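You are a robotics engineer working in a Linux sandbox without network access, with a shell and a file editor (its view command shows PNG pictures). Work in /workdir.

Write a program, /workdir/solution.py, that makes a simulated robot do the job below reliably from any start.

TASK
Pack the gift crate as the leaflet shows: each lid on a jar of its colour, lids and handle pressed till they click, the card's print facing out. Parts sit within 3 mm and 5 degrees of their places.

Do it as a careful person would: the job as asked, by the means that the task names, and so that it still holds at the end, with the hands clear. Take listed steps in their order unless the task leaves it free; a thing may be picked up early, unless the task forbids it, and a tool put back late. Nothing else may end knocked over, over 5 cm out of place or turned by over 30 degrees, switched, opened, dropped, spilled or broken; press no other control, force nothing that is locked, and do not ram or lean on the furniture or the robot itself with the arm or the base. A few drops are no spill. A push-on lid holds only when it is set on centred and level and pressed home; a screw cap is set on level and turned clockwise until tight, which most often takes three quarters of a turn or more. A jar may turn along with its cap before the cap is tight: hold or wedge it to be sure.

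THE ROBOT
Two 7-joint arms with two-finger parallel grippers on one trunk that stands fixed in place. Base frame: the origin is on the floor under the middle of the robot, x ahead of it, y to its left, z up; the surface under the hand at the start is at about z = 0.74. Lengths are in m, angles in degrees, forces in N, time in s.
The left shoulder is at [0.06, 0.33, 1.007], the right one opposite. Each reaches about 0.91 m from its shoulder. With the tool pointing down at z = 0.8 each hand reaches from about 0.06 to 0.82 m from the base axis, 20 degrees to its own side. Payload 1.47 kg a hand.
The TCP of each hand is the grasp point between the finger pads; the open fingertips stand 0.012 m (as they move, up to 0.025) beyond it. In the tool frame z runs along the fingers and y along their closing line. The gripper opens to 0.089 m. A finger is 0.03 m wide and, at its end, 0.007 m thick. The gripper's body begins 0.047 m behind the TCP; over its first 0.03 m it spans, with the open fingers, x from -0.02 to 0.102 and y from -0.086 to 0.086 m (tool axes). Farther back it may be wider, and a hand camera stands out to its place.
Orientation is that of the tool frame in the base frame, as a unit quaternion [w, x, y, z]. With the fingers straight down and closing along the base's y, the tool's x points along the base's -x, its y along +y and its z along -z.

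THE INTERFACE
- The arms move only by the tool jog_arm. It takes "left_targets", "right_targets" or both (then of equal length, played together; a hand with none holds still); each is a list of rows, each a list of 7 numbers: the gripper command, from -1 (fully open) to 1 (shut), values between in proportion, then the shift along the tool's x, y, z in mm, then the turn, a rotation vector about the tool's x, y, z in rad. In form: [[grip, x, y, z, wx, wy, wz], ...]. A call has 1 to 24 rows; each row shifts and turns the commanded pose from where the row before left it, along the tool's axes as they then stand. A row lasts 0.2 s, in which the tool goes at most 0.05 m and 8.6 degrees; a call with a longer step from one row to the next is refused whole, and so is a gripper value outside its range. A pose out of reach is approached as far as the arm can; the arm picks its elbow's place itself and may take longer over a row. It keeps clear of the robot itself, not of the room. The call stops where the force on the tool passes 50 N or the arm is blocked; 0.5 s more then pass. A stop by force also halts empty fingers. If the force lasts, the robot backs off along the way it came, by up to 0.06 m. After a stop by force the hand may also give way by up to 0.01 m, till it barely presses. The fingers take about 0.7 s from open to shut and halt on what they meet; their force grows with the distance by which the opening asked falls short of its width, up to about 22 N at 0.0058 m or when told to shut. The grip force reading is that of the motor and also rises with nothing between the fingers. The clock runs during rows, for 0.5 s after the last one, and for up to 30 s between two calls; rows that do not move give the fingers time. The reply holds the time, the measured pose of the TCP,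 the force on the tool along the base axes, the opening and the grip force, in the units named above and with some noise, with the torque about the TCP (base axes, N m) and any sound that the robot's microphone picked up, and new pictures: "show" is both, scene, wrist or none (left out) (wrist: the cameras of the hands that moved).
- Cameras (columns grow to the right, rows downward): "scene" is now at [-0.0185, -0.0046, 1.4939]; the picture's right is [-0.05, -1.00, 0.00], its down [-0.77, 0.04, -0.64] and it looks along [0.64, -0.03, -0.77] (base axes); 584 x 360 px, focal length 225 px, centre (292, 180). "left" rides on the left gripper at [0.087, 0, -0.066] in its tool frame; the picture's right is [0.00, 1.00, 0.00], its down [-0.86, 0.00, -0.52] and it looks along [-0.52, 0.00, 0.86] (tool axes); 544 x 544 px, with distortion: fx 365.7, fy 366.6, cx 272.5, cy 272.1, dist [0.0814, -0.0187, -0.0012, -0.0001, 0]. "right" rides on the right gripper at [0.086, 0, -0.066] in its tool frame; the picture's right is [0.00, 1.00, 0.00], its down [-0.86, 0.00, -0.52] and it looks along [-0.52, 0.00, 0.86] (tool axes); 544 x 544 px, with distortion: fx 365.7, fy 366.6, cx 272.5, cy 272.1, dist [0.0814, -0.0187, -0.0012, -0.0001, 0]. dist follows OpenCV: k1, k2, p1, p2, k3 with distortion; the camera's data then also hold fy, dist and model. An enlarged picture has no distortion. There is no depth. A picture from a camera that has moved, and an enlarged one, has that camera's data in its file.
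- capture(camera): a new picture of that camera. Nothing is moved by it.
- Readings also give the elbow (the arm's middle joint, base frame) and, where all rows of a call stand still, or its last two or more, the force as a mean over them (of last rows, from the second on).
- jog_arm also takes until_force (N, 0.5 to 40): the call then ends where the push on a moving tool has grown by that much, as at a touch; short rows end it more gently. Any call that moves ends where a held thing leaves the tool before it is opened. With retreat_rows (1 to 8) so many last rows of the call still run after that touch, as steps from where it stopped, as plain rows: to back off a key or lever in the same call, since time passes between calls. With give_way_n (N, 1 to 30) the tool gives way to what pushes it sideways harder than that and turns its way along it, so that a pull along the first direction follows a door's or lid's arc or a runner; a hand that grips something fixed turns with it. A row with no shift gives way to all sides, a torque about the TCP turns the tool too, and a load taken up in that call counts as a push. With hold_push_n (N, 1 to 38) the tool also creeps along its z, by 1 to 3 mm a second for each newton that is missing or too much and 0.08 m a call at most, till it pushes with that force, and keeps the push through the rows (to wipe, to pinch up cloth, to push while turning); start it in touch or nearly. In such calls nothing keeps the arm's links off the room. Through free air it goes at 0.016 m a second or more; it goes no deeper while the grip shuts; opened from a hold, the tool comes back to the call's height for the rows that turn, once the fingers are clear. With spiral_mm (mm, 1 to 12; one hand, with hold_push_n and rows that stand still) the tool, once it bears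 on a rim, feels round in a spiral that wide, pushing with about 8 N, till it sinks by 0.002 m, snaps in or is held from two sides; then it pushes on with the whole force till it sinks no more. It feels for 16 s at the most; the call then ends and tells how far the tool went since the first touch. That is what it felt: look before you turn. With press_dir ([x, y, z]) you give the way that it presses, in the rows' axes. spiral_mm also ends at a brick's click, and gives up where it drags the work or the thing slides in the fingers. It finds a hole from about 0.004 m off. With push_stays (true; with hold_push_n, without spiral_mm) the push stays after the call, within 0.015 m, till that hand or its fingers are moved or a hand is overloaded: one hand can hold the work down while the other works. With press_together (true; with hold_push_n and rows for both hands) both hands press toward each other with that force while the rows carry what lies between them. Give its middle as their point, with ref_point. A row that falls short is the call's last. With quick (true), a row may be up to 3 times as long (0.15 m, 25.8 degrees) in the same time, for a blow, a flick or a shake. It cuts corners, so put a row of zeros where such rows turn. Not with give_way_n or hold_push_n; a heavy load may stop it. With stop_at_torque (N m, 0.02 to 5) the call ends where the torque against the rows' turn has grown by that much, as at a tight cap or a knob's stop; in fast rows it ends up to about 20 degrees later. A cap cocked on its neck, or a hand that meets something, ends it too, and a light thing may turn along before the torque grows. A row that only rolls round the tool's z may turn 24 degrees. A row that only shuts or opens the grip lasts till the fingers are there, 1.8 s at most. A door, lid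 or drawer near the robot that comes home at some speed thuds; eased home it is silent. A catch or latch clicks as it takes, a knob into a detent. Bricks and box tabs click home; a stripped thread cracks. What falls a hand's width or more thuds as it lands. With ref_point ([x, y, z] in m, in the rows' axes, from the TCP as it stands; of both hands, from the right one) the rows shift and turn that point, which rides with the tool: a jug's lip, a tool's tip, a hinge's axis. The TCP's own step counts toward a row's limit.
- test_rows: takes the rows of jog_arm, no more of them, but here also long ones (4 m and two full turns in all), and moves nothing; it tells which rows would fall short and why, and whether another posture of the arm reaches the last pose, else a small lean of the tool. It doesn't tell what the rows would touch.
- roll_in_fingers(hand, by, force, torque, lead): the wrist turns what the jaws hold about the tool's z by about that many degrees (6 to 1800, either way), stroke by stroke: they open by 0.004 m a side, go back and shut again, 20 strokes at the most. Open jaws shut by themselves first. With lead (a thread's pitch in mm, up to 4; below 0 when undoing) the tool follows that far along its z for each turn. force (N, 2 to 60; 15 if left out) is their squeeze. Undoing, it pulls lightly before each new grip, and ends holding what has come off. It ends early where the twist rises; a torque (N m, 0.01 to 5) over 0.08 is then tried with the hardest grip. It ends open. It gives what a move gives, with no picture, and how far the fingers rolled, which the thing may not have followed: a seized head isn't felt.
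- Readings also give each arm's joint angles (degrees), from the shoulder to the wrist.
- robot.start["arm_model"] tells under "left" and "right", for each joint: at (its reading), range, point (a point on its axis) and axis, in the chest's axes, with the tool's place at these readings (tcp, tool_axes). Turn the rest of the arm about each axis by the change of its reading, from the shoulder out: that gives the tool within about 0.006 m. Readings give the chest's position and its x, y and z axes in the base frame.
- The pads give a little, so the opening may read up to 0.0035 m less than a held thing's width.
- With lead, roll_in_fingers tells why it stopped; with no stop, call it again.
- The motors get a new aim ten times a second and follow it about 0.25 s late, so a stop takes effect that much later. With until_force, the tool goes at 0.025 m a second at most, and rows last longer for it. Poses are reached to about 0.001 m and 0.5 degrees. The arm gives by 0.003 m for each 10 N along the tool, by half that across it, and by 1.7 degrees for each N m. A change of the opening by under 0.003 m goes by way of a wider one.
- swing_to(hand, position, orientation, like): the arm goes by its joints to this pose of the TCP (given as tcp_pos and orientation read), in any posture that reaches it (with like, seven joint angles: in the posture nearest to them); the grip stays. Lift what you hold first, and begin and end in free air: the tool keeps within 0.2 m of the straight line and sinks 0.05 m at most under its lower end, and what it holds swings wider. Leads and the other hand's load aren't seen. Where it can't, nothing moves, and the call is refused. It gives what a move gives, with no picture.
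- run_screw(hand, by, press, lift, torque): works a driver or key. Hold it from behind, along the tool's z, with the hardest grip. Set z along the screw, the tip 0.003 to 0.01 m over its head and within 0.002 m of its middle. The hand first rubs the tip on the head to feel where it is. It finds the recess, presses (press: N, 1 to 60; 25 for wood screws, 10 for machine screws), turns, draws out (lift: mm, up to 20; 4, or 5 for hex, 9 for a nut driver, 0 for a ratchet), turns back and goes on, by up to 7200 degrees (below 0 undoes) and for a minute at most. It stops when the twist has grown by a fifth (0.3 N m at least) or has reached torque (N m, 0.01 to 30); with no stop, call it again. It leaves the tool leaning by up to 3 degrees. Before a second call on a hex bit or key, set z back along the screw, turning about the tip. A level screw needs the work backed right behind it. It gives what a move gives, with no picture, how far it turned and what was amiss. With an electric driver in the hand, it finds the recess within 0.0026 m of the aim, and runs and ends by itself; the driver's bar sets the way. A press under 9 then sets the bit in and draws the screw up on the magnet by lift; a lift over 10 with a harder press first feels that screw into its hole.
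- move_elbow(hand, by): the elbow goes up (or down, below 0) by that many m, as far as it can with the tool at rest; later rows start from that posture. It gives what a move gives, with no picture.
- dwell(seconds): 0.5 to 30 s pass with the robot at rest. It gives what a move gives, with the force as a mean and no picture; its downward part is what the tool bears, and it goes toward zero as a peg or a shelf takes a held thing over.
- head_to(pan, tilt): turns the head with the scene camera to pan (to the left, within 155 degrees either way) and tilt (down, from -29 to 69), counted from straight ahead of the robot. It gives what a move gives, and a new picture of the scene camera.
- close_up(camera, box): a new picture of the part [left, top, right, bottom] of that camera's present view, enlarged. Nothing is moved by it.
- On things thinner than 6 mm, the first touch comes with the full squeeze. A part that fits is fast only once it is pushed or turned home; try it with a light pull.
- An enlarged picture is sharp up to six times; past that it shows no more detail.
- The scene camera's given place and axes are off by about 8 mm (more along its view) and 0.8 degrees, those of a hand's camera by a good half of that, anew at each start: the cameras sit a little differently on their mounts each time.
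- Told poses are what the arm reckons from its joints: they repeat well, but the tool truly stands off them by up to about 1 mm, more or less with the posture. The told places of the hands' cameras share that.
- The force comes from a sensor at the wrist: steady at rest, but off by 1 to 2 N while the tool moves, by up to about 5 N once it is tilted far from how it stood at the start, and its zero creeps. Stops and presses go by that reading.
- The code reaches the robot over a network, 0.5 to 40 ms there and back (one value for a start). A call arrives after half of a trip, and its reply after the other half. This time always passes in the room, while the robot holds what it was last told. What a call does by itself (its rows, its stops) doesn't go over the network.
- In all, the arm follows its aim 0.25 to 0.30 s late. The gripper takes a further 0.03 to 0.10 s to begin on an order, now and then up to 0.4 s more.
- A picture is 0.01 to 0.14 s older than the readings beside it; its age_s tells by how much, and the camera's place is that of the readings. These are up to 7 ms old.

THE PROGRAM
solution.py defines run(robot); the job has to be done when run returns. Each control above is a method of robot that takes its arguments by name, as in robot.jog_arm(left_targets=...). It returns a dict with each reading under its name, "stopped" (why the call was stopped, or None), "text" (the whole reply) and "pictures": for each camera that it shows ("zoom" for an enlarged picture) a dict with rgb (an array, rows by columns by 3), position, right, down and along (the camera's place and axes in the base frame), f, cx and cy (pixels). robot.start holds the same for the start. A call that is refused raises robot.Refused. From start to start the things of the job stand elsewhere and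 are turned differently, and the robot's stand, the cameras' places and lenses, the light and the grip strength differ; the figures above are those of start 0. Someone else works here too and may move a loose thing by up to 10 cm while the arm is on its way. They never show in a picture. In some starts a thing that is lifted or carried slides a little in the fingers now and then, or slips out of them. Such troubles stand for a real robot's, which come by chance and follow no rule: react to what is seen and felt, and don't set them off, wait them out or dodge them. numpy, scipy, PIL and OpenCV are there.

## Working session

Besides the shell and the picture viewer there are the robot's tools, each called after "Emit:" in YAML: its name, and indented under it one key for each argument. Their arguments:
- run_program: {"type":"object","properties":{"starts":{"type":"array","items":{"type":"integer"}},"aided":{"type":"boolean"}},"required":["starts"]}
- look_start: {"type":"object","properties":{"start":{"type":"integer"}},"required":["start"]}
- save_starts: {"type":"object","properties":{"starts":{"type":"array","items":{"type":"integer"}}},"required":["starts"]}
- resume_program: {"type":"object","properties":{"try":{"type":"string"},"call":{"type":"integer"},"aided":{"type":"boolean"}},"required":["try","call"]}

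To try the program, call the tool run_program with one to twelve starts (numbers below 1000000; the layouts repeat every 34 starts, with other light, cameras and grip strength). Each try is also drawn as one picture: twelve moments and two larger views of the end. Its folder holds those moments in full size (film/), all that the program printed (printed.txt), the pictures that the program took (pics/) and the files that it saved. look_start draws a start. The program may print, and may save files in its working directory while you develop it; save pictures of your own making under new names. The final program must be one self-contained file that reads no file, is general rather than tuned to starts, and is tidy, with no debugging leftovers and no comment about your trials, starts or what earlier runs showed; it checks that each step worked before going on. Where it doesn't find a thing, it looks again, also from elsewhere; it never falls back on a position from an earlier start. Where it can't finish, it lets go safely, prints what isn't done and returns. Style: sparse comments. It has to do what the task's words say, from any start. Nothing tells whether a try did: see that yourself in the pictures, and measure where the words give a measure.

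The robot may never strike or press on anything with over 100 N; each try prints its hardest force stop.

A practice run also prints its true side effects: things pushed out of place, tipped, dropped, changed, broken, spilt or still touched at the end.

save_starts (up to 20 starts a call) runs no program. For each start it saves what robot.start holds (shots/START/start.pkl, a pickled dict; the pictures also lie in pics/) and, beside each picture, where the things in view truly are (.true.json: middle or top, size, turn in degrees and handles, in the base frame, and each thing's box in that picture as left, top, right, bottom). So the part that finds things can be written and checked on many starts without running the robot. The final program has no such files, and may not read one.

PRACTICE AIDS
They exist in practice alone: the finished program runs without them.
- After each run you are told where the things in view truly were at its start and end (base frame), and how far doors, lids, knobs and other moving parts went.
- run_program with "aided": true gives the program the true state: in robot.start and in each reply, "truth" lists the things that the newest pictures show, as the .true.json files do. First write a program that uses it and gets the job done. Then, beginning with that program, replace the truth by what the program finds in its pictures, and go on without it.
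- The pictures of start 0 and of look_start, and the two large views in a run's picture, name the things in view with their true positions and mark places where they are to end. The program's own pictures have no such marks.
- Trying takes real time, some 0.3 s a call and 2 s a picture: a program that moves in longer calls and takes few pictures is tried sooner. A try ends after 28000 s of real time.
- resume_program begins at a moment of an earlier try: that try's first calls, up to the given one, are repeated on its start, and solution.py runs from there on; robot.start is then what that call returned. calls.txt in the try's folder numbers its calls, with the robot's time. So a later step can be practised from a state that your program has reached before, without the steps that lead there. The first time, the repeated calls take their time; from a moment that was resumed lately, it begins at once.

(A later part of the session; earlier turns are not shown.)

```bash
cd /workdir; cat dev/p7_plan.py
```

```text
# ---------------------------------------------------------------- ways to hold the parts

@dataclass(eq=False)
class Grip:
    """The tool's pose in a part's axes, the width between the pads, and how much the grip is disliked."""
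    pose: np.ndarray
    width: float
    cost: float = 0.0
    slack: float = 0.016
    leans: tuple = (0,)     # at which the fingers may come to a plate; shutting them straightens it
    shallow: bool = False   # the fingertips have to come right down to what the part lies on
    rough: bool = False     # it leaves in doubt how the part sits

    @property
    def approach(self):
        return self.width + self.slack

    @property
    def release(self):
        return self.width + (0.018 if self.rough else 0.009 if self.width > 0.01 else 0.007)

    def at(self, T):
        return replace(self, pose=T @ self.pose)


@dataclass
class Handling:
    grips: list
    rescue: list        # grips for a part that has fallen over
    spins: tuple        # turns about its upright that leave the part the same
    rise_out: float     # straight lift out of its spot
    rise_in: float      # straight descent into its place
    entry: float        # height over its place at which it first meets it
    caught: float       # height under which it has surely gone in
    touch: float = LIGHT_TOUCH
    press: tuple = ()
    clicks: bool = False


def grip_at(point, inset, width, tilt, yaw=0):
    """The tool's pose with the point (mm) between the pads, inset mm behind their tips."""
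    return tool_pose(np.divide(point, 1000), yaw, tilt) @ shift(z=inset / 1000 - fingertip(width))


def low_grip(x, height, width, tilt, yaw=0):
    """The tool's pose with the pads' lowest corner at that height."""
    slant = np.radians(abs(tilt))
    from_corner = min(15, 2.5 / max(np.sin(slant), 0.01))
    pose = grip_at((x, 0, height + from_corner * np.sin(slant)), 0, width, tilt, yaw)
    return pose @ shift(x=np.sign(tilt) * (15 - from_corner) / 1000)


def top_grips(height, width, offsets, yaws=(0,), leans=mirrored(0, 3.5, 7)):
    return [Grip(grip_at((k * offset, 0, height), 0, width, tilt, yaw), width, (tilt / 14) ** 2 + cost, leans=leans)
            for offset, cost in offsets for k in BOTH[:1 + (offset > 0)] for tilt in span(30, 10) for yaw in yaws]


def pinches(shape, offsets):
    """Grips on the faces of a plate that leans, stands on its head or has little room."""
    _, half_width, half_height = shape.solids[0].half
    kinds = (13, 0.016, (0, 8, 16, 25), 0), (13, 0.026, (35, 45), 0), (7, 0.008, (0, 8, 16), DETOUR)
    return [Grip(flip @ grip_at((x, 0, 2000 * half_height - depth), 0, 2 * half_width, tilt), 2 * half_width,
                 DETOUR + cost + (tilt / 14) ** 2 + abs(x) / 30, slack, mirrored(*leans))
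            for flip in shape.flips[:None if shape is CARD else 2] for depth, slack, leans, cost in kinds
            for x in mirrored(*offsets) for tilt in mirrored(0, 15, 30)]


def flat_grips(shape, offsets, rolls=(0, 8, 16, 24, 32)):
    """Grips from edge to edge on a plate or bar that lies on its side, level or sloping."""
    body, grips = shape.solids[0], []
    choices = BOTH[:1 + (shape is CARD)], mirrored(*rolls), HALF_TURNS, mirrored(*offsets), mirrored(0, 10, 20)
    for face, roll, yaw, x, tilt in itertools.product(*choices):
        lying = turn("x", 90 * face + roll)
        _, across, up = np.abs(lying[:3, :3]) @ body.half
        pose = body.pose @ lying @ shift(z=-up) @ low_grip(x, max(0.5, 1000 * body.half[1] - 5), 2 * across, tilt, yaw)
        cost = DETOUR + (tilt / 8) ** 2 + abs(roll) / 3
        grips.append(Grip(pose, 2 * across, cost, 0.011, shallow=shape is not HANDLE, rough=roll != 0))
    return grips


def jar_grips(height, tilts, cost=0):
    return [Grip(grip_at((0, 0, height), 11, 0.0515, k * tilt), 0.0515, cost + min(tilt / 10, 6) ** 2)
            for tilt in tilts for k in BOTH]


def lid_grips(tilts, cost=0):
    return [Grip(low_grip(0, 1.7, 0.0525, k * tilt), 0.0525, cost + (tilt / 8) ** 2) for tilt in tilts for k in BOTH]


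DETOUR, LAYING = 9, 50
HALF_TURNS, ANY_SPIN = (0, 180), tuple(np.arange(0, 360, 7.5))
TILTS = range(0, 64, 7)
FEELERS = ((0, 0), (0, 0), (1.5, 0), (-1.5, 0), (0, 1.5), (0, -1.5), (3, 0), (-3, 0))
HANDLING = {
    LONG: Handling(top_grips(24, 0.004, ((12, 0), (55, 2))),
                   flat_grips(LONG, (0, 15, 42, 62, 80)) + pinches(LONG, (12, 55, 72, 86)), HALF_TURNS,
                   rise_out=0.02, rise_in=0.05, entry=0.041, caught=0.025, touch=4, press=(7,)),
    SHORT: Handling(top_grips(24, 0.004, ((26, 0), (38, 1))),
                    flat_grips(SHORT, (0, 20, 35, 48)) + pinches(SHORT, (22, 40, 55)), HALF_TURNS,
                    rise_out=0.02, rise_in=0.05, entry=0.041, caught=0.018, touch=4, press=(7,)),
    CARD: Handling(top_grips(48, 0.003, ((0, 0), (32, 0.5)), HALF_TURNS),
                   flat_grips(CARD, (0, 15, 28)) + pinches(CARD, (0, 30)), (0,),
                   rise_out=0.02, rise_in=0.06, entry=0.008, caught=0.005),
    HANDLE: Handling(top_grips(100, 0.018, ((0, 0), (55, 3)), leans=(0,)),
                     flat_grips(HANDLE, (0, 50), (0, 20)), HALF_TURNS,
                     rise_out=0.03, rise_in=0.06, entry=0.032, caught=0.022, touch=8, press=(12, 20, 28), clicks=True),
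    JAR: Handling(jar_grips(61, TILTS) + jar_grips(67, TILTS[2:5], 3),
                  jar_grips(50, (45, 55, 65)) + jar_grips(22, (80, 90, 105, 120, 135)), ANY_SPIN,
                  rise_out=0.04, rise_in=0.095, entry=0.041, caught=0.012),
    LID: Handling(lid_grips(TILTS), [grip.at(UPSIDE_DOWN) for grip in lid_grips(TILTS[:5], DETOUR)], ANY_SPIN,
                  rise_out=0.012, rise_in=0.03, entry=0.009, caught=0.005, press=(8, 12), clicks=True)}


# ---------------------------------------------------------------- planning

NO_WAY = np.inf, None
CRUISE = TABLE + 0.12
MEETING = shift(0.44, 0, 1.02)
RIM_OPENING = 0.022


@dataclass
class Pick:
    arm: Arm
    grip: Grip
    pose: np.ndarray


def slant(T):
    return np.degrees(np.arccos(np.clip(-T[2, 2], -1, 1)))


def strain(arm, T, rise=0.0, spare=0.005):
    """How near a pose, and the way straight up from it, come to the arm's limits."""
    stretch, roll = arm.posture(T)
    if any(np.less(apart(T, barred), (0.02, 12)).all() for barred in arm.barred):
        return np.inf
    stretch = max(stretch, arm.posture(shift(z=rise) @ T)[0])
    if not (STRETCH[0] < stretch < STRETCH[1] - spare and abs(roll) < ROLL_LIMIT - 2000 * spare):
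        return np.inf
    return max(0, stretch - 0.615) / 0.015 + (roll / 130) ** 4 + abs(roll - arm.posture(arm.aim)[1]) / 300


def easiest(arm, poses, rise, points, solids, spare=0.005):
    """Of tool poses with their costs, the one that is best in reach and has the clearest way down to it."""
    best = NO_WAY
    for cost, T in sorted(((cost + strain(arm, T, rise, spare), T) for cost, T in poses), key=lambda option: option[0]):
        room = 0.012 * (apply(T, points[points[:, 2] < -0.045])[:, 2].min() > TABLE + 0.01)
        for lift in np.arange(0, 0.13, 0.02):
            if room < 0.0015 or cost + 0.012 / room - 1 >= best[0]:
                break
            room = clearance(apply(arm.drawn_in(shift(z=lift) @ T), points), solids, room)
        else:
            if room >= 0.0015:
                best = min(best, (cost + 0.012 / room - 1, T), key=lambda option: option[0])
    return best


def above(solids, part):
    near = np.array([*part.pose[:2, 3], part.foot]) + [[-0.35, -0.35, 0.001], [0.35, 0.35, 1]]
    return [s for s in solids if (s.bounds[1] > near[0]).all() and (s.bounds[0] < near[1]).all()]


def taking(arm, part, grip, solids):
    way, pivot = HANDLING[part.shape], frame(apply(grip.pose, (0, 0, fingertip(grip.width) - 0.006)))
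    poses = [(abs(lean) / 2, part.pose @ turn("z", spin) @ pivot @ turn("x", lean) @ inverse(pivot) @ grip.pose)
             for spin in way.spins for lean in grip.leans]
    points = hand_points(grip.approach if part.place is None else grip.release, grip.width)
    if part.astray:
        poses = [(cost + (slant(T) / 10) ** 2 + (T[2, 1] / 0.15) ** 2, T) for cost, T in poses
                 if slant(T) < 55 and (points @ T[2, :3]).min() + T[2, 3] > part.foot - 0.0005]
    return easiest(arm, poses, way.rise_out, points, solids)


def putting(arm, shape, pose, grip, solids, spare=0.005):
    way = HANDLING[shape]
    poses = [(0, pose @ turn("z", spin) @ grip.pose) for spin in way.spins if slant(pose @ grip.pose) < 70]
    points = hand_points(grip.release, grip.width)
    return easiest(arm, poses, way.rise_in, points, above(solids, Part(shape, pose)), spare)


def endings_of(arm, shape, goal, solids):
    return {grip: grip.cost + putting(arm, shape, goal, grip, solids)[0]
            for grip in HANDLING[shape].grips if slant(grip.pose) < 32}


def can_put(arms, shape, goal, solids):
    return any(putting(arm, shape, goal, grip, solids)[0] < np.inf
               for grip in HANDLING[shape].grips for arm in arms if slant(grip.pose) < 32)


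def meeting(giver, taker, given, taken):
    """Cost and pose of a part between the hands, such that each wrist is on its own side."""
    wrists = [apply(grip.pose, (0, 0, -0.247)) for grip in (given, taken)]
    y = unit(wrists[0] - wrists[1]) * giver.sign
    x = unit(np.cross(y, given.pose[:3, 1] if abs(y @ given.pose[:3, 1]) < 0.5 else given.pose[:3, 0]))
    axes = frame((given.pose[:3, 3] + taken.pose[:3, 3]) / 2, np.c_[x, y, np.cross(x, y)])
    options = [NO_WAY]
    for pose in (MEETING @ turn("y", angle) @ inverse(axes) for angle in range(0, 360, 15)):
        hands = [(giver, pose @ given.pose), (taker, pose @ taken.pose)]
        if all(slant(T) < 100 for _, T in hands):
            options.append((sum(strain(arm, T) + (slant(T) / 90) ** 2 + abs(T[0, 2] - 0.2) for arm, T in hands), pose))
    return min(options, key=lambda option: option[0])


def handover(giver, taker, shape, grip, endings):
    """Cost, the part's pose and the taker's grip for passing a part from hand to hand."""
    way, best = HANDLING[shape], NO_WAY
    hand = hand_solids(grip.pose, grip.approach) + hand_solids(grip.pose, grip.width)
    for other, cost in sorted(((g, min(cost, g.cost + 3 * DETOUR)) for g, cost in endings.items()), key=lambda e: e[1]):
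        for taken in (other.at(turn("z", spin)) for spin in way.spins if spin % 90 == 0 and cost < best[0]):
            points = apply(taken.pose, hand_points(taken.approach, taken.width))
            wrist = points[np.linalg.norm(points, axis=1) > 0.17]
            room = min(clearance(points, hand), clearance(wrist, hand, 0.09) / 3)
            if room > 0.006 and cost + 0.03 / room < best[0]:
                effort, pose = meeting(giver, taker, grip, taken)
                best = min(best, (cost + 0.03 / room + effort, (pose, taken)), key=lambda option: option[0])
    return best


def plan_handover(giver, taker, goal, solids):
    shape, grip = giver.load.shape, giver.grip
    return None if grip.rough else handover(giver, taker, shape, grip, endings_of(taker, shape, goal, solids))[1]


def can_stop_over(shape, grip):
    return bool(shape.side) and slant(grip.pose) < 70


def plan_pick(arms, part, goal, solids):
    way, best, near = HANDLING[part.shape], NO_WAY, above(solids, part)
    endings = {arm: endings_of(arm, part.shape, goal, solids) for arm in arms}
    last = min(cost for arm in arms for cost in endings[arm].values())
    grips = way.grips + sorted(way.rescue * part.astray, key=lambda grip: (grip.rough, grip.cost))
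    for direct, grip, (arm, other) in itertools.product((True, False), grips, (arms, arms[::-1])):
        rest = endings[arm].get(grip, np.inf) if direct else grip.cost + DETOUR + last + LAYING * grip.rough
        if rest < best[0]:
            cost, T = taking(arm, part, grip, near)
            if not (direct or grip.rough or can_stop_over(part.shape, grip)) and cost + rest < best[0]:
                passing = handover(arm, other, part.shape, grip, endings[other])[0] - last
                rest += min(passing, LAYING) if part.astray else passing
            if cost + rest < best[0]:
                best = cost + rest, Pick(arm, grip, T)
    return best


def farness(arms, part):
    return min(np.linalg.norm((part.middle - arm.shoulder)[:2]) for arm in arms)


def sweeping(arms, poses, motion, points, still, riding):
    """Cost, arm and pose from which a hand can make a level motion, clear of still and of riding solids."""
    back = inverse(motion)
    swept = [s.at(T) for T in (back, twist(0.5 * np.r_[back[:3, 3], rotvec(back)])) for s in still]
    best = NO_WAY
    for arm in arms:
        both_ends = [(cost + strain(arm, motion @ T), T) for cost, T in poses]
        cost, T = easiest(arm, both_ends, 0.01, points, still + swept + riding)
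        best = min(best, (cost, (arm, T)), key=lambda option: option[0])
    return best


def plan_slide(arms, tray, pose, bench):
    riders = [tray] + [p for p in bench.parts if bench.ground(frame(p.middle))[2, 3] > TABLE]
    rims = [tray.pose @ turn("z", side) @ shift(y=half) for side, half in ((0, 0.1235), (90, 0.1385), (180, 0.1235))]
    poses = [((tilt / 14) ** 2 + abs(x) / 100, rim @ low_grip(x, 6, 0.004, tilt, yaw))
             for rim in rims for x in mirrored(0, 50, 95) for tilt in mirrored(0, 10, 20) for yaw in HALF_TURNS]
    return sweeping(arms, poses, pose @ inverse(tray.pose), hand_points(RIM_OPENING, 0.004), bench.solids(*riders),
                    [s for p in riders[1:] for s in p.solids] + tray.solids[len(TRAY.solids):])


def fingertips_at(points, way, tilts):
    """Poses of the shut fingers with their lowest corner on one of the points; they do not lean back from the way."""
    ahead = np.degrees(np.arctan2(way[1], way[0]))
    poses = [(i + tilt / 20, frame(point) @ low_grip(0, 0, 0, k * tilt, ahead + yaw))
             for i, point in enumerate(points) for yaw in range(0, 360, 90)
             for tilt in tilts for k in BOTH[:1 + (tilt > 0)]]
    return [(cost, T) for cost, T in poses if T[:3, 2] @ way < 1e-6]


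def plan_shove(arms, part, goal, solids):
    """The arm, its pose behind or on top of a part, the way that frees the part best, and whether it is on top."""
    skin, middle, near = apply(part.pose, part.shape.skin), part.solids[0].pose[:3, 3], above(solids, part)
    room, options = min(0, clearance(skin, near)), []
    for angle, length in itertools.product(range(0, 360, 90), (0.03, 0.06)):
        ahead = turn("z", heading(part.pose) + angle)[:3, 0]
        rear = skin[np.abs(np.cross(ahead, skin - middle)[:, 2]) < 0.012]
        rear = rear[rear @ ahead < (rear @ ahead).min() + 0.005]
        edge = np.r_[(middle + ahead * ((rear - middle) @ ahead).min())[:2], rear[:, 2].min() + 0.001]
        behind = [edge - ahead * distance for distance in (0.012, 0.02, 0.028)]
        top = np.r_[middle[:2], skin[np.linalg.norm((skin - middle)[:, :2], axis=1) < 0.008][:, 2].max(initial=0)]
        for on_top, points in enumerate((behind, [top])):
            way = ahead * (length + 0.005 * (not on_top))
            effort, push = sweeping(arms, fingertips_at(points, way, (0, 15, 30, 45)), frame(way), hand_points(0),
                                    near, [] if on_top else part.solids)
            if push:
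                after = replace(part, pose=frame(ahead * length) @ part.pose)
                blocked = any(clearance(skin + f * length * ahead, near) < room - 0.001 for f in (0.3, 0.6, 1))
                rest = np.inf if blocked else plan_pick(arms, after, goal, solids)[0]
                cost = min(rest, 300) + 100 * (blocked + on_top) + effort + 500 * max(0.6, farness(arms, after))
                options.append((cost, (*push, way, bool(on_top))))
                break
    return min(options, key=lambda option: option[0], default=NO_WAY)[1]


def free_spots(arm, toward, solids):
    half = arm.load.shape.solids[0].half[0]
    xs = np.arange(TABLE_EDGE + 0.04 + half, 0.66, 0.02)
    spots = np.stack(np.meshgrid(xs, np.arange(-0.44, 0.38, 0.02), [TABLE]), -1).reshape(-1, 3)
    ends = span(half - 0.02, 0.02)[:, None, None] * [1, 0, 0] + [0, 0, 0.01]
    room = np.min([s.distance(spots + ends).min(0) for s in solids], axis=0)
    merit = np.minimum(room, 0.09) - 0.1 * np.linalg.norm(spots - (toward[:3, 3] + arm.shoulder) / 2, axis=1)
    return [frame(spots[i]) for i in np.argsort(-merit) if room[i] > 0.045][:120:4]


def plan_stopover(arms, arm, goal, solids):
    shape, best = arm.load.shape, NO_WAY
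    for T in free_spots(arm, goal, solids):
        cost = putting(arm, shape, T, arm.grip, solids)[0]
        if cost < min(best[0], 2 * DETOUR):
            best = min(best, (cost + plan_pick(arms, Part(shape, T), goal, solids)[0], T), key=lambda option: option[0])
        if best[0] < DETOUR:
            break
    if best[1] is None:
        raise Trouble(f"there is no room to put the {arm.load} down")
    return best[1]


def plan_laying(arm, solids):
    """The tool's pose with its load resting on a free spot, whichever way up it is in the fingers."""
    ways_up = [turn(axis, angle) @ arm.grip.pose for axis in "xy" for angle in (90, -90, 180)]
    hand = arm.grip.pose if slant(arm.grip.pose) < 50 else min(ways_up, key=slant)
    skin = apply(hand @ inverse(arm.grip.pose), arm.load.shape.skin)
    hand = frame(-np.r_[skin.mean(0)[:2], apply(hand, arm.points)[:, 2].min()]) @ hand
    poses = [(i / 3 + abs(np.sin(np.radians(yaw))) * 3, spot @ turn("z", yaw) @ hand)
             for i, spot in enumerate(free_spots(arm, MEETING, solids)) for yaw in range(0, 360, 45)]
    T = easiest(arm, poses, 0.05, arm.points, solids)[1]
    return shift(z=TABLE - apply(arm.aim, arm.points)[:, 2].min()) @ arm.aim if T is None else T


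def threading(arm, T):
    """Poses that slide the card down the crate's wall into its holder, one corner first; T is the last of all."""
    along_toward_up_tilt = ((-3, -2.5, 41, 5), (-3, -2.5, 19, 5), (-3, 1.5, 18, 5), (-3, 1.5, 10, 5),
                            (1.8, 1.2, 10, 5), (1.8, 1, 9.5, 2.5), (1.8, 0.8, 9, 0), (0, 0, 7, 0))
    home, grip = T @ inverse(arm.grip.pose), arm.grip.pose
    ways = [[home @ frame(np.array([k * (40 + u), v, z]) / 1000) @ turn("y", k * tilt) @ shift(-0.04 * k) @ grip
             for u, v, z, tilt in along_toward_up_tilt] for k in BOTH]
    return min(ways, key=lambda poses: arm.posture(poses[0])[0])


def hover(arm, T, solids):
    points = arm.points
    for lift in max(0, CRUISE - apply(T, points)[:, 2].min()) + np.arange(0, 0.25, 0.015):
        pose = arm.drawn_in(shift(z=lift) @ T)
        if clearance(apply(pose, points), solids) > 0.02:
            return pose
    raise Trouble("there is no room for the hand")


def route(arm, goal, solids):
    """Poses up, across and down to the goal; the wrist turns the way round that its last joint allows."""
    def across(a, b, extra, step):
        return [arm.drawn_in(T) for T in between(a, b, extra, step)]

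    def jump(extra):
        return np.abs(np.diff([arm.posture(T)[1] for T in [arm.aim] + across(arm.aim, goal, extra, 0.045)])).max()

    extra, points = min((0, 360, -360), key=lambda extra: (jump(extra) > 90, abs(extra))), arm.points
    for floor in min(arm.aim[2, 3], goal[2, 3]) + np.arange(0, 0.3, 0.02):
        a, b = (arm.drawn_in(shift(z=max(0, floor - T[2, 3])) @ T) for T in (arm.aim, goal))
        if all(clearance(apply(T, points), solids, 0.02) > 0.018 for T in across(a, b, extra, 0.015)[1:]):
            return between(arm.aim, a) + across(a, b, extra, 0.045) + between(b, goal)
    raise Trouble("there is no free way for the hand")


def gaze(arm, target, yaw, tilt, distance):
    mount = arm.camera.mount
    return tool_pose(target, yaw, tilt) @ frame(rotation=mount[:3, :3]) @ shift(z=-distance) @ inverse(mount)


def viewpoint(arm, target, roll, distance, solids):
    """A tool pose from which the hand's camera looks at the target; with roll 0 it is on the far side."""
    x, y, _ = target - arm.shoulder
    yaw = np.degrees(np.arctan2(y, x)) + arm.sign * (180 - roll)
    poses = [hover(arm, gaze(arm, target, yaw, tilt, distance), solids)
             for tilt in (0, 10, -10, 20, -20, 30, -30, 40, 50, 60)]

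    def squint(T):
        x, y, z = apply(inverse(T @ arm.camera.mount), target)
        return max(np.hypot(x, y) / z, 0.1) + (abs(arm.posture(T)[1]) > ROLL_LIMIT - 10)

    return min(poses, key=squint)
```

```bash
cd /workdir; cat dev/p9_task.py | head -420
```

```text
# ---------------------------------------------------------------- moving and looking

TABLE_AREA = (0.27, 0.97), (-0.66, 0.46)
TILES = list(itertools.product(((0.27, 0.64), (0.53, 0.97)), ((-0.70, -0.05), (-0.17, 0.50))))
NOOKS = [(0.62, -0.55), (0.80, -0.10), (0.84, -0.38), (0.84, 0.25),
         (0.62, 0.02), (0.42, -0.35), (0.42, 0.30), (0.42, -0.02)]


class Scout:
    """Takes the hands about over the table and keeps track of what is on it."""

    def __init__(self, robot):
        readings = dict(robot.start)
        self.robot, self.arms = robot, [Arm(robot, side, readings) for side in ("left", "right")]
        for arm in self.arms:
            arm.camera = Camera(arm.side, inverse(arm.pose) @ told_pose(robot.start["pictures"][arm.side]))
        self.bench, self.head, self.overview = Bench(self.arms), Camera("scene"), None
        self.lost, self.homes = [], {}

    def other(self, arm):
        return self.arms[arm is self.arms[0]]

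    def nearest_arm(self, point):
        return min(self.arms, key=lambda arm: np.linalg.norm(arm.shoulder[:2] - point[:2]) + bool(arm.load))

    def rise(self, arm):
        arm.follow(arm.column(hover(arm, arm.aim, self.bench.solids()), 0.02))

    def go(self, arm, T):
        if np.greater(apart(arm.aim, T), (0.1, 45)).any():
            arm.raise_elbow()
        return arm.follow(route(arm, T, self.bench.solids()))

    def park(self, *arms):
        for arm in arms or self.arms:
            if apart(arm.pose, arm.rest)[0] > 0.02:
                if self.bench.crate:
                    self.rise(arm)
                    self.go(arm, arm.rest)
                if not arm.load:
                    arm.swing(arm.rest)

    def travel(self, arm, T, alone=True):
        if alone:
            self.park(self.other(arm))
        stopped = self.go(arm, hover(arm, T, self.bench.solids()))
        if stopped not in (None, FELL_SHORT):
            raise Trouble(f"the {arm.side} arm stopped on its way: {stopped}")

    def look(self, arm, wide=True):
        """A picture from the hand; it also tells how a jar or lid sits in the fingers."""
        if wide and not arm.load:
            arm.open_to(MAX_OPENING)
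        arm.note(self.robot.dwell(seconds=0.5))
        picture = arm.note(self.robot.capture(camera=arm.side))["pictures"][arm.side]
        view = View(arm.camera, picture, [s.at(arm.pose) for s in finger_solids(arm.opening)], arm.pose)
        if arm.load:
            if arm.load.shape.side:
                self.measure_load(arm, arm.pose, view)
            view.body += arm.load.shape.at(arm.load_pose)
        return view

    def look_at(self, arm, target, roll=20, distance=0.40):
        self.travel(arm, viewpoint(arm, np.array(target), roll, distance, self.bench.solids()))
        return self.look(arm)

    def zoom(self, x, y):
        uv = self.overview.project(np.array(list(itertools.product(x, y, (TABLE, TABLE + 0.09)))))
        box = np.clip([uv.min(0), uv.max(0)], 0, self.overview.size).astype(int).ravel().tolist()
        return View(self.head, self.robot.close_up(camera="scene", box=box)["pictures"]["zoom"])

    def get_bearings(self, pan):
        """Finds the crate and what stands round it, and calibrates the three cameras on it."""
        bench = self.bench
        self.park()
        self.overview = View(Camera("scene"), self.robot.head_to(pan=pan, tilt=52.0)["pictures"]["scene"])
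        whole = self.zoom(*TABLE_AREA)
        bench.find_crate(whole)
        bench.find_furniture(whole)
        bench.fill_clips()
        seen = []
        for arm in self.arms[::-1]:
            views = [self.look_at(arm, bench.crate.pose[:3, 3] + [0, 0, 0.04], roll, distance)
                     for roll, distance in ((130, 0.30), (75, 0.22), (0, 0.26), (-85, 0.24))]
            bench.crate.pose = calibrate(arm.camera, views, bench.crate.pose)
            seen += views
        ways_round = [bench.crate.pose @ turn("z", k) for k in HALF_TURNS]
        bench.crate.pose = max(ways_round, key=lambda T: holder_contrast(T, seen))
        near = search(CRATE, bench.crate.pose, [whole], (), 0.03, 0.03, 0, span(3, 1))[0]
        adjust(self.head, [], [sighting(CRATE, near, whole)], bench.crate.pose, np.zeros(6))
        bench.find_furniture(whole)
        bench.fill_clips()

    def look_at_tray(self, tray, spin=2):
        view = self.look_at(self.nearest_arm(tray.pose[:3, 3]), apply(tray.pose, (0.07, 0, 0)))
        self.bench.follow_tray(tray, view, spin)
        return view

    def survey(self, views=()):
        bench, sightings = self.bench, []

        def take_in(view):
            sightings.extend(spot(view, bench.screens(*bench.standing), bench.ground))
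            bench.keep(sightings)

        self.park()
        views = [*(self.zoom(*tile) for tile in TILES), *views]
        for view in views:
            take_in(view)
        for part in [p for p in bench.standing if p.quality < 0.5]:
            view = self.look_at(self.nearest_arm(part.pose[:3, 3]), part.pose[:3, 3], 0, 0.30)
            sightings[:] = [p for p in sightings if gap(p, part) > 0.025 or not view.shows(p.pose[None, :3, 3]).all()]
            take_in(view)
        for nook in NOOKS:
            if bench.missing():
                views.append(self.look_at(self.nearest_arm(nook), (*nook, TABLE), 0, 0.34))
                take_in(views[-1])
        for shape, colour in bench.missing():
            for T in bench.clues(shape, colour, views, self.lost):
                if bench.lacks(shape, colour):
                    self.hunt(Part(shape, T, colour))

    def hunt(self, part):
        for distance, enough in ((0.33, 0.72), (0.26, 0.68), (0.23, 0.6)):
            target = np.array([*part.middle[:2], TABLE + 0.03])
            views = [self.look_at(self.nearest_arm(target), target, roll, distance + 0.09 * (part.shape is HANDLE))
                     for roll in (-110, 0, 110)]
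            for view in views:
                self.bench.update(view)
            T, share = Hunt(part, views, self.bench.things).result()
            note("hunt", part, share, apply(T, part.shape.middle) * 1000, np.degrees(np.arccos(T[2, 2].clip(-1, 1))))
            part = Part(part.shape, T, part.colour)
            if share < 0.3 or share > enough and np.linalg.norm((part.middle - target)[:2]) < 0.1:
                break
        if share > enough:
            self.bench.add_found(part)

    def get_ready(self):
        for pan in (-6.0, -20.0, 8.0):
            try:
                self.get_bearings(pan)
                self.survey([self.look_at_tray(tray) for tray in self.bench.trays])
                self.homes = {tray: tray.pose for tray in self.bench.trays}
                return
            except (Trouble, self.robot.Refused) as trouble:
                print(f"Looking again: {trouble}.")
        raise Trouble("the things of the job were not found")

    def look_again(self, lost):
        """After a trouble: anything may have been moved."""
        for arm in self.arms:
            if not arm.load and arm.command > 0.99:
                arm.open_to(arm.grip.release if arm.grip else 0.01)
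        self.park()
        self.bench.follow_crate(self.zoom(*TABLE_AREA))
        if lost:
            for tray in self.bench.trays:
                if gap(tray, lost) < 0.22:
                    self.look_at_tray(tray, spin=12)
            self.hunt(lost)
        if not any(arm.load for arm in self.arms):
            self.survey()

    def confirm(self, part, view):
        shape, others = part.shape, self.bench.screens(part)
        if len(shape.outline(part.pose, view, others)[0]) < 30:
            return
        if part.astray:
            lying = frame(-part.middle) @ part.pose
            T, share = track(Turned(shape, lying), frame(part.middle), [view], others, 0.005)
            T, found = T @ lying, share > 0.4
        elif shape.side:
            for reach, enough in ((0.008, 0.5), (0.024, 0.6)):
                T, share = locate(shape, part.pose, [view], others, reach, free=freedom((10, 10, 1.5), 0.02))
                painted = paint_score(shape, part.colour, T, view, others)[1] > 0.1
                if found := share > (enough if painted else enough + 0.15):
                    break
            T = frame((*T[:2, 3], max(T[2, 3], self.bench.ground(T)[2, 3])), part.pose[:3, :3])
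        else:
            T = search(shape, part.pose, [view], others, 0, 0.004, 0, span(1, 0.5))[0]
            T, share, _ = fit(shape, T, [view], others, freedom((0.5, 10, 0.1), (0.02, 0.02, 10)))
            found = share > 0.5 and brownness(shape, T, view) > 0.2
        note("confirm", part, share, (T - part.pose)[:2, 3] * 1000)
        if not found or shape is LID and right_way_round(shape, T, [view], others) < 0:
            raise Lost(part, "is not where it was")
        part.pose = T

    def measure_crate(self, views):
        bench = self.bench
        shape, others = bench.crate_shape(), bench.screens(bench.crate, *bench.packed)
        T, share = track(shape, bench.crate.pose, views, others)
        if share < 0.85:
            further = locate(shape, T, views, others, 0.016, 4)
            T, share = further if further[1] > share + 0.08 else (T, share)
        note("crate", share, (T - bench.crate.pose)[:2, 3] * 1000)
        if share < 0.55:
            raise Trouble("the crate is not where it was")
        bench.move_crate(T)

    def measure_load(self, arm, tool, view, least=(0, 0)):
        pose = find_in_fingers(arm.load.shape, arm.grip.pose, tool, view)
        if pose is not None and np.greater(apart(pose, arm.grip.pose), least).any():
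            arm.grip = replace(arm.grip, pose=pose)

    def show_load(self, arm):
        """Holds a part up to the other hand's camera, which sees it from the side; a card shows its print."""
        other, shape = self.other(arm), arm.load.shape
        spot = shift(y=0.1 * arm.sign, z=-0.09) @ MEETING @ turn("z", 90 - 90 * arm.sign)
        poses = {k: spot @ turn("z", k) @ arm.grip.pose for k in (mirrored(0, 12) if shape is CARD else HALF_TURNS)}
        self.travel(arm, poses[min(poses, key=lambda k: strain(arm, poses[k]) + abs(k) % 180)])
        self.travel(other, gaze(other, arm.load_pose[:3, 3] + [0, 0, 0.06], -90 * other.sign, -25, 0.32), alone=False)
        view = self.look(other)
        tool = find_fingers(arm.pose, arm.opening, view)
        view.body += hand_solids(tool, arm.opening)
        self.measure_load(arm, tool, view, least=(0.0035, 1.2))
        held = tool @ inverse(arm.grip.pose)
        merits = [right_way_round(shape, held @ flip, [view], ()) + flip[2, 2] for flip in shape.flips]
        if max(merits) > max(merits[0], 0) + 6:
            note("flipped", shape.name, np.array(merits))
            arm.grip = arm.grip.at(shape.flips[np.argmax(merits)])
            raise Trouble(f"the {arm.load} is the wrong way round in the fingers")


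# ---------------------------------------------------------------- the job

ON_JAR = shift(z=0.076)
CHECKS = {JAR: ([JAR], 0.002), LID: ([LID], 0.0016), CARD: ([LID, HANDLE, CARD], 0.0025)}
TRIES = 10


@dataclass(eq=False)
class Place:
    """Where the leaflet puts a part, in the crate's axes; the card holder is on the crate's -y side."""
    shape: Shape
    pose: np.ndarray
    colour: str = ""
    under: "Place" = None
    part: Part = None

    def __str__(self):
        return f"{self.colour} {self.shape.name}".strip()


def leaflet_steps():
    jars = [Place(JAR, shift(u, v, 0.007), colour)
            for colour, u in zip(COLOURS, (-0.064, 0, 0.064)) for v in (-0.032, 0.032)]
    return [[Place(LONG, shift(z=0.007))],
            [Place(SHORT, shift(0.032 * k, 0, 0.007) @ ACROSS) for k in BOTH],
            jars,
            [Place(LID, jar.pose @ ON_JAR, jar.colour, jar) for jar in jars],
            [Place(HANDLE, shift(z=0.0158))],
            [Place(CARD, shift(0, -0.0711, 0.012))]]


def vacant(places):
    return [p for p in places if not p.part]


class Packer(Scout):
    def __init__(self, robot):
        super().__init__(robot)
        self.steps = leaflet_steps()
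        self.places = sum(self.steps, [])

    def goal(self, place):
        return place.under.part.pose @ ON_JAR if place.under else self.bench.crate.pose @ place.pose

    def settle_in(self, place, pose):
        """Notes where a packed part is; a lid takes its jar along."""
        place.part.pose, place.part.place = pose, inverse(self.bench.crate.pose) @ pose
        if place.under:
            self.settle_in(place.under, pose @ inverse(ON_JAR))

    def measure_packed(self, place, views):
        """Returns whether the part is there."""
        T, share = track(place.shape, place.part.pose, views, self.bench.screens(place.part))
        if share > 0.5:
            self.settle_in(place, T)
        note("packed", place, share)
        return share > 0.3

    def fetch(self, part, goal, pick):
        self.travel(pick.arm, pick.pose)
        view = self.look(pick.arm)
        if not view.shows(part.middle[None]).all():
            view = self.look_at(pick.arm, part.middle, distance=0.25)
        self.bench.update(view)
        self.confirm(part, view)
        pick = plan_pick(self.arms, part, goal, self.bench.solids(part))[1]
        if not pick:
            raise Trouble(f"the {part} cannot be reached")
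        arm, hold = pick.arm, inverse(part.pose) @ pick.pose
        self.travel(arm, pick.pose)
        self.reach_down(part, pick, HANDLING[part.shape].rise_out + 0.005)
        if not part.tray:
            self.confirm(part, self.look(arm, wide=False))
        pick.pose = part.pose @ hold
        try:
            self.reach_down(part, pick)
            if not self.take(part, pick):
                raise Lost(part, "was not between the fingers")
        except Lost:
            arm.barred += [pick.pose] * part.astray
            raise
        self.bench.parts.remove(part)
        arm.lift(HANDLING[part.shape].rise_out, 0.008)
        self.rise(arm)
        return arm

    def reach_down(self, part, pick, height=0.0):
        arm, T = pick.arm, shift(z=height) @ pick.pose
        arm.open_to(pick.grip.approach if part.place is None else pick.grip.release)
        arm.move_over(T)
        if arm.lower(T):
            why = "could not be reached with the fingers"
            raise Lost(part, why) if part.place is None else Trouble(f"the {part} {why}")
        arm.settle(T)

    def take(self, part, pick):
        """Shuts the fingers; returns whether the part is between them."""
        arm, grip = pick.arm, pick.grip
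        if grip.shallow:
            growth = fingertip(grip.width) - fingertip(grip.approach)
            arm.lower(shift(z=-growth - 0.002) @ pick.pose, LIGHT_TOUCH, 0.0007)
            arm.settle(shift(z=growth - 0.0005) @ arm.pose)
            note("shallow", (arm.pose[2, 3] - pick.pose[2, 3]) * 1000)
        off = inverse(pick.pose) @ arm.pose
        arm.open_to(grip.width - 0.003 if grip.shallow and part.shape is CARD else 0)
        if part.astray and len(grip.leans) > 1 and 0.002 < arm.opening - grip.width < 0.014:
            note("wedged", part, (arm.opening - grip.width) * 1000)
            arm.lift(0.03, 0.004)   # a leaning plate straightens only once its foot is free
        note("take", part, (arm.opening - grip.width) * 1000)
        if abs(arm.opening - grip.width) > (0.009 if grip.rough else 0.0022):
            arm.open_to(grip.approach)
            return False
        arm.load, part.tray, part.astray = part, None, False
        arm.grip = replace(grip, pose=grip.pose @ twist(np.r_[off[:3, 3], rotvec(off)] * [1, 0, 1, 0, 1, 0]))
        return True

    def slide_tray(self, tray, pose):
        """Pinches a tray's rim and slides it over the table; returns whether there was a way to."""
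        arm, T = plan_slide(self.arms, tray, pose, self.bench)[1] or (None, None)
        if arm:
            note("slide", T[:3, 3] * 1000, (pose - tray.pose)[:2, 3] * 1000, slant(T))
            self.travel(arm, T)
            arm.open_to(RIM_OPENING)
            arm.move_over(T)
            if not arm.lower(T):
                arm.open_to(0)
                arm.move(shift(z=0.001) @ pose @ inverse(tray.pose) @ T, step=0.005, until_force=12)
                self.bench.move_tray(tray, level(arm.pose @ inverse(T) @ tray.pose))
                arm.open_to(RIM_OPENING)
            arm.lift(0.03)
            self.rise(arm)
            self.look_at_tray(tray)
        return bool(arm)

    def bring_nearer(self, part, goal):
        """Moves a fallen part that cannot be gripped: with the tray if it is far off, else with the shut fingers."""
        tray = min(self.bench.trays, key=lambda tray: gap(tray, part))
        beside = clearance(apply(part.pose, part.shape.skin), tray.solids, 0.05) < 0.05
        if beside and farness(self.arms, part) > 0.68 and apart(tray.pose, self.homes[tray])[0] < 0.04:
            if any(self.slide_tray(tray, tray.pose @ shift(-pull)) for pull in (0.08, 0.05)):
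                raise Lost(part, "had to be drawn nearer with the tray")
        if shove := plan_shove(self.arms, part, goal, self.bench.solids(part)):
            arm, T, way, on_top = shove
            note("shove", part, T[:3, 3] * 1000, way * 1000, slant(T), on_top)
            arm.open_to(0)
            self.travel(arm, T)
            arm.move_over(T)
            if not arm.lower(shift(z=0.006) @ T):
                arm.lower(shift(z=-0.004 * on_top) @ T, LIGHT_TOUCH, 0.001)
                arm.rub(way) if on_top else arm.move(frame(way) @ arm.pose, step=0.004, until_force=6)
            arm.lift(0.03)
            self.rise(arm)
            part.pose = frame(way) @ part.pose
            raise Lost(part, "had to be pushed free")

    def let_go(self, arm, pose):
        part, arm.load = arm.load, None
        arm.open_to(arm.grip.release)
        arm.lift(0.045)
        part.pose = pose
        self.bench.parts.append(part)
        self.rise(arm)
        return part

    def line_up(self, arm, goal, measure):
        """Brings the load over its goal and looks; returns the tool's pose with the load at the goal."""
        T = None
        for _ in range(5):
            before, T = T, putting(arm, arm.load.shape, goal(), arm.grip, self.bench.solids(), 0.003 * (T is None))[1]
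            if T is None:
                raise Trouble(f"the {arm.load} cannot be brought to its place")
            if before is not None and np.less(apart(before, T), (0.008, 10)).all():
                return T
            self.travel(arm, T)
            measure(self.look(arm))
        raise Trouble(f"the {arm.load} could not be lined up")

    def put_down(self, arm, pose):
        T = self.line_up(arm, lambda: pose, self.bench.update)
        arm.move_over(T)
        if arm.lower(shift(z=0.008) @ T):
            raise Trouble("something is in the way on the table")
        arm.lower(shift(z=-0.006) @ T, LIGHT_TOUCH, 0.001)
        self.let_go(arm, self.bench.ground(arm.load_pose))

    def lay_down(self, arm):
        T = plan_laying(arm, self.bench.solids())
        self.travel(arm, T)
        arm.move_over(T)
        if not arm.lower(shift(z=0.02) @ T):
            arm.lower(shift(z=-0.02) @ T, LIGHT_TOUCH, 0.0015)
        self.let_go(arm, arm.load_pose)

    def hand_over(self, giver, pose, grip):
        taker, part = self.other(giver), giver.load
```

```bash
cd /workdir; sed -n 418,670p dev/p9_task.py
```

```text
    def hand_over(self, giver, pose, grip):
        taker, part = self.other(giver), giver.load

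        def aside(arm, T):
            return shift(y=0.13 * arm.sign, z=0.04) @ T

        self.travel(giver, giver.ready)
        giver.swing(aside(giver, pose @ giver.grip.pose))
        giver.settle(pose @ giver.grip.pose)
        self.look(giver)
        T = giver.load_pose @ grip.pose
        taker.open_to(grip.approach)
        taker.swing(aside(taker, T @ shift(z=-0.05)))
        try:
            taker.settle(T @ shift(z=-0.045))
            if taker.move(T, step=0.004, until_force=TOUCH):
                raise Trouble(f"the fingers met the {part}")
            taker.settle(T)
            if not self.take(part, Pick(taker, grip, T)):
                raise Trouble(f"the other hand did not get hold of the {part}")
            giver.load = None
            giver.open_to(giver.grip.approach)
        finally:
            for arm in sorted(self.arms, key=lambda arm: bool(arm.load)):
                if not arm.load:
                    arm.move(arm.aim @ shift(z=-0.045), step=0.01)
                arm.move(aside(arm, arm.aim))
                arm.swing(arm.ready if arm.load else arm.rest)

    def push_home(self, arm, way, T):
        """Lowers the load to the tool's pose T and presses; returns whether it went home."""
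        mouth, *lead_in = threading(arm, T) if arm.load.shape is CARD else [shift(z=way.entry + 0.004) @ T]
        arm.heard = ""
        arm.move_over(mouth)
        if arm.lower(mouth):
            return False
        arm.settle(mouth, 0.0004)
        if arm.feel_along(lead_in):
            note("miss", arm.load, (arm.pose - T)[:3, 3] * 1000)
            return False
        stages = (way.entry - 0.003, 0.0005), (0.004, 0.002), (-0.0045, 0.0007)
        touched = any(arm.lower(shift(z=height) @ T, way.touch, step) for height, step in stages)
        high = arm.pose[2, 3] - T[2, 3]
        if "snap" not in arm.heard and not (high < way.caught and (touched or high > -0.0035)):
            note("miss", arm.load, high * 1000, touched)
            return False
        for force in way.press:
            arm.lower(shift(z=-0.008) @ T, force, 0.001)
            note("press", arm.load, high * 1000, (arm.pose[2, 3] - T[2, 3]) * 1000, force, arm.heard)
            if "snap" in arm.heard:
                return True
        return not way.clicks and arm.pose[2, 3] - T[2, 3] < 0.012

    def seat(self, arm, place):
        """Sets the load on its place; after a miss it looks again and aims a little aside."""
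        def measure(view):
            self.measure_crate([view])
            if place.under:
                self.measure_packed(place.under, [view])

        for misses, offset in enumerate(FEELERS):
            if misses % 4 == 1 or not (misses or place.shape.side):
                self.show_load(arm)
            T = self.line_up(arm, lambda: self.goal(place), measure)
            if self.push_home(arm, HANDLING[place.shape], frame(self.goal(place)[:3, :3] @ [*offset, 0] / 1000) @ T):
                place.part = self.let_go(arm, self.goal(place))
                self.settle_in(place, place.part.pose)
                return
            self.rise(arm)
        if can_stop_over(place.shape, arm.grip):
            self.put_down(arm, plan_stopover(self.arms, arm, self.goal(place), self.bench.solids()))
        raise Trouble(f"the {place} would not go home")

    def press_down(self, arm, place):
        """Presses on a divider's top edge with the shut fingers, and so feels whether it is all the way in."""
        part = place.part
        arm.open_to(0)
        tips = apply(frame(rotation=arm.aim[:3, :3]), hand_points(0))
        tip = tips[tips[:, 2] < tips[:, 2].min() + 0.001].mean(0)
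        T = frame(apply(part.pose, (0, 0.003, 0.040)) - tip, arm.aim[:3, :3])
        arm.move_over(T)
        arm.lower(shift(z=0.008) @ T, 8)
        for force in (8, 18):
            arm.lower(shift(z=-0.004) @ T, force, 0.001)
            high = arm.pose[2, 3] - T[2, 3]
            if high < 0.0018:
                break
        note("pressed", part, high * 1000)
        self.rise(arm)
        if high > 0.0025:
            part.pose, part.place, place.part = shift(z=high) @ part.pose, None, None
            raise Trouble(f"the {part} stands too high")

    def straighten(self, place):
        bench, part = self.bench, place.part
        pick = plan_pick(self.arms, part, part.pose, bench.solids(part))[1]
        if not pick:
            return
        arm, hold, offset = pick.arm, frame(-part.pose[:3, 3]) @ pick.pose, self.offset(place)
        self.travel(arm, pick.pose)
        self.reach_down(part, pick, HANDLING[part.shape].rise_out + 0.005)
        self.measure_packed(place, [self.look(arm, wide=False)])
        self.reach_down(part, replace(pick, pose=frame(part.pose[:3, 3]) @ hold))
        T = frame(-offset) @ arm.pose
        arm.open_to(0)
        arm.lift(0.003)
        arm.settle(shift(z=0.003) @ T, 0.0004)
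        arm.lower(shift(z=-0.003) @ T, LIGHT_TOUCH, 0.0007)
        arm.open_to(pick.grip.release)
        arm.lift(0.045)
        self.settle_in(place, bench.crate.pose @ place.pose)

    def offset(self, place):
        return (place.part.pose - self.bench.crate.pose @ place.pose)[:3, 3] * [1, 1, 0]

    def inspect(self, places):
        middle = apply(self.bench.crate.pose, (0, 0, 0.06))
        views = [self.look_at(self.nearest_arm(middle), middle, roll, 0.27) for roll in (-110, 0, 110)]
        self.measure_crate(views)
        for place in places:
            if not self.measure_packed(place, views):
                raise Lost(place.part, "is not in its place")
        note("inspect", *[(p.part.place - p.pose)[:2, 3] * 1000 for p in places])

    def set_right(self, shapes, limit):
        places = [p for p in self.places if p.part and p.shape in shapes]
        for _ in range(3):
            self.inspect(places)
            crooked = [p for p in places if p.shape.side and np.linalg.norm(self.offset(p)) > limit]
            for place in crooked:
                self.straighten(place)
            if not crooked:
                return

    def next_places(self, step):
        """Vacant places, far ones first, but none that would shut the hands out of a farther one once it is filled."""
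        places, fixed = self.far_first(vacant(step)), self.bench.solids(*self.bench.loose(*HANDLING))

        def shuts_out(near, far):
            return [can_put(self.arms, far.shape, self.goal(far), solids)
                    for solids in (fixed, fixed + near.shape.at(self.goal(near)))] == [True, False]

        return [place for i, place in enumerate(places) if not any(shuts_out(place, far) for far in places[:i])]

    def choose(self, places):
        """The part to take next, with its goal and the way to take it: a fallen one first, then one for a far place."""
        bench = self.bench
        pairs = [(self.goal(p), [part for part in bench.loose(p.shape) if part.colour == p.colour]) for p in places]
        for goal, parts in [(goal, [p for p in parts if p.astray]) for goal, parts in pairs] + pairs:
            plans = [(*plan_pick(self.arms, part, goal, bench.solids(part)), part) for part in parts]
            _, pick, part = min(plans, key=lambda plan: plan[0], default=(0, None, None))
            if pick:
                return part, goal, pick
        for goal, part in ((goal, part) for goal, parts in pairs for part in parts):
            ends = part, replace(part, pose=goal)
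            for other in sorted(bench.loose(JAR, LID, HANDLE), key=lambda p: min(gap(p, end) for end in ends))[:6]:
                if plan_pick(self.arms, part, goal, bench.solids(part, other))[1]:
                    aim = self.goal_of(other)
                    if pick := plan_pick(self.arms, other, aim, bench.solids(other))[1]:
                        return other, aim, pick
        for goal, part in ((goal, part) for goal, parts in pairs for part in parts if part.astray):
            self.bring_nearer(part, goal)
        raise Trouble(f"no {places[0].shape.name} is in sight and in reach")

    def far_first(self, places):
        crate, shoulder = self.bench.crate.pose, self.arms[0].shoulder
        return sorted(places, key=lambda p: -np.linalg.norm((apply(crate, p.pose[:3, 3]) - shoulder)[:2]))

    def goal_of(self, part):
        return self.bench.crate.pose @ self.far_first(p for p in vacant(self.places) if str(p) == str(part))[0].pose

    def advance(self, step):
        """Moves one part: to its place, to the other hand, to a handier spot, or out of another's way."""
        places = self.next_places(step)
        arm = next((arm for arm in self.arms if arm.load), None) or self.fetch(*self.choose(places))
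        part, grip, other, solids = arm.load, arm.grip, self.other(arm), self.bench.solids()
        for place in [p for p in places if str(p) == str(part) and not grip.rough]:
            if putting(arm, part.shape, self.goal(place), grip, solids, 0.003)[1] is not None:
                self.seat(arm, place)
                if part.shape in (LONG, SHORT):
                    self.press_down(arm, place)
                return
        goal = self.goal_of(part)
        if can_stop_over(part.shape, grip) or part.shape is not step[0].shape and slant(grip.pose) < 70:
            self.put_down(arm, plan_stopover(self.arms, arm, goal, solids))
        elif plan := plan_handover(arm, other, goal, solids):
            self.hand_over(arm, *plan)
        else:
            self.lay_down(arm)
            raise Lost(part, "had to be laid down")

    def forget(self, part):
        self.lost.append(part)
        self.bench.parts = [p for p in self.bench.parts if p is not part]
        for place in self.places:
            if place.part is part:
                place.part = None

    def keep_trying(self, action, done=lambda: True):
        troubled, lost = False, None
        for _ in range(TRIES):
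            try:
                if troubled:
                    self.look_again(lost)
                troubled = False
                action()
                if done():
                    return
            except (Trouble, self.robot.Refused) as trouble:
                print(f"Trying again: {trouble}.")
                troubled, lost = True, getattr(trouble, "part", None)
                if lost:
                    self.forget(lost)
        raise Trouble("too many tries")

    def work(self):
        self.get_ready()
        for _ in range(2 * len(self.places)):
            step = next((step for step in self.steps if vacant(step)), None)
            if not step:
                return
            left = len(vacant(step))
            self.keep_trying(lambda: self.advance(step), lambda: len(vacant(step)) < left)
            if not vacant(step) and step[0].shape in CHECKS:
                self.keep_trying(lambda: self.set_right(*CHECKS[step[0].shape]))

    def clear_hands(self):
        for arm in self.arms:
            if arm.load:
                self.lay_down(arm)

    def put_trays_back(self):
        for tray, home in list(self.homes.items()) * 2:
            if np.greater(apart(tray.pose, home), (0.02, 10)).any():
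                self.slide_tray(tray, home)


def run(robot):
    packer = Packer(robot)
    for action in (packer.work, packer.clear_hands, packer.put_trays_back, packer.park):
        try:
            action()
        except Exception as trouble:
            print(f"Stopped: {trouble}.")
    left = vacant(packer.places)
    print("Not packed: " + ", ".join(map(str, left)) + "." if left else "The crate is packed.")
```

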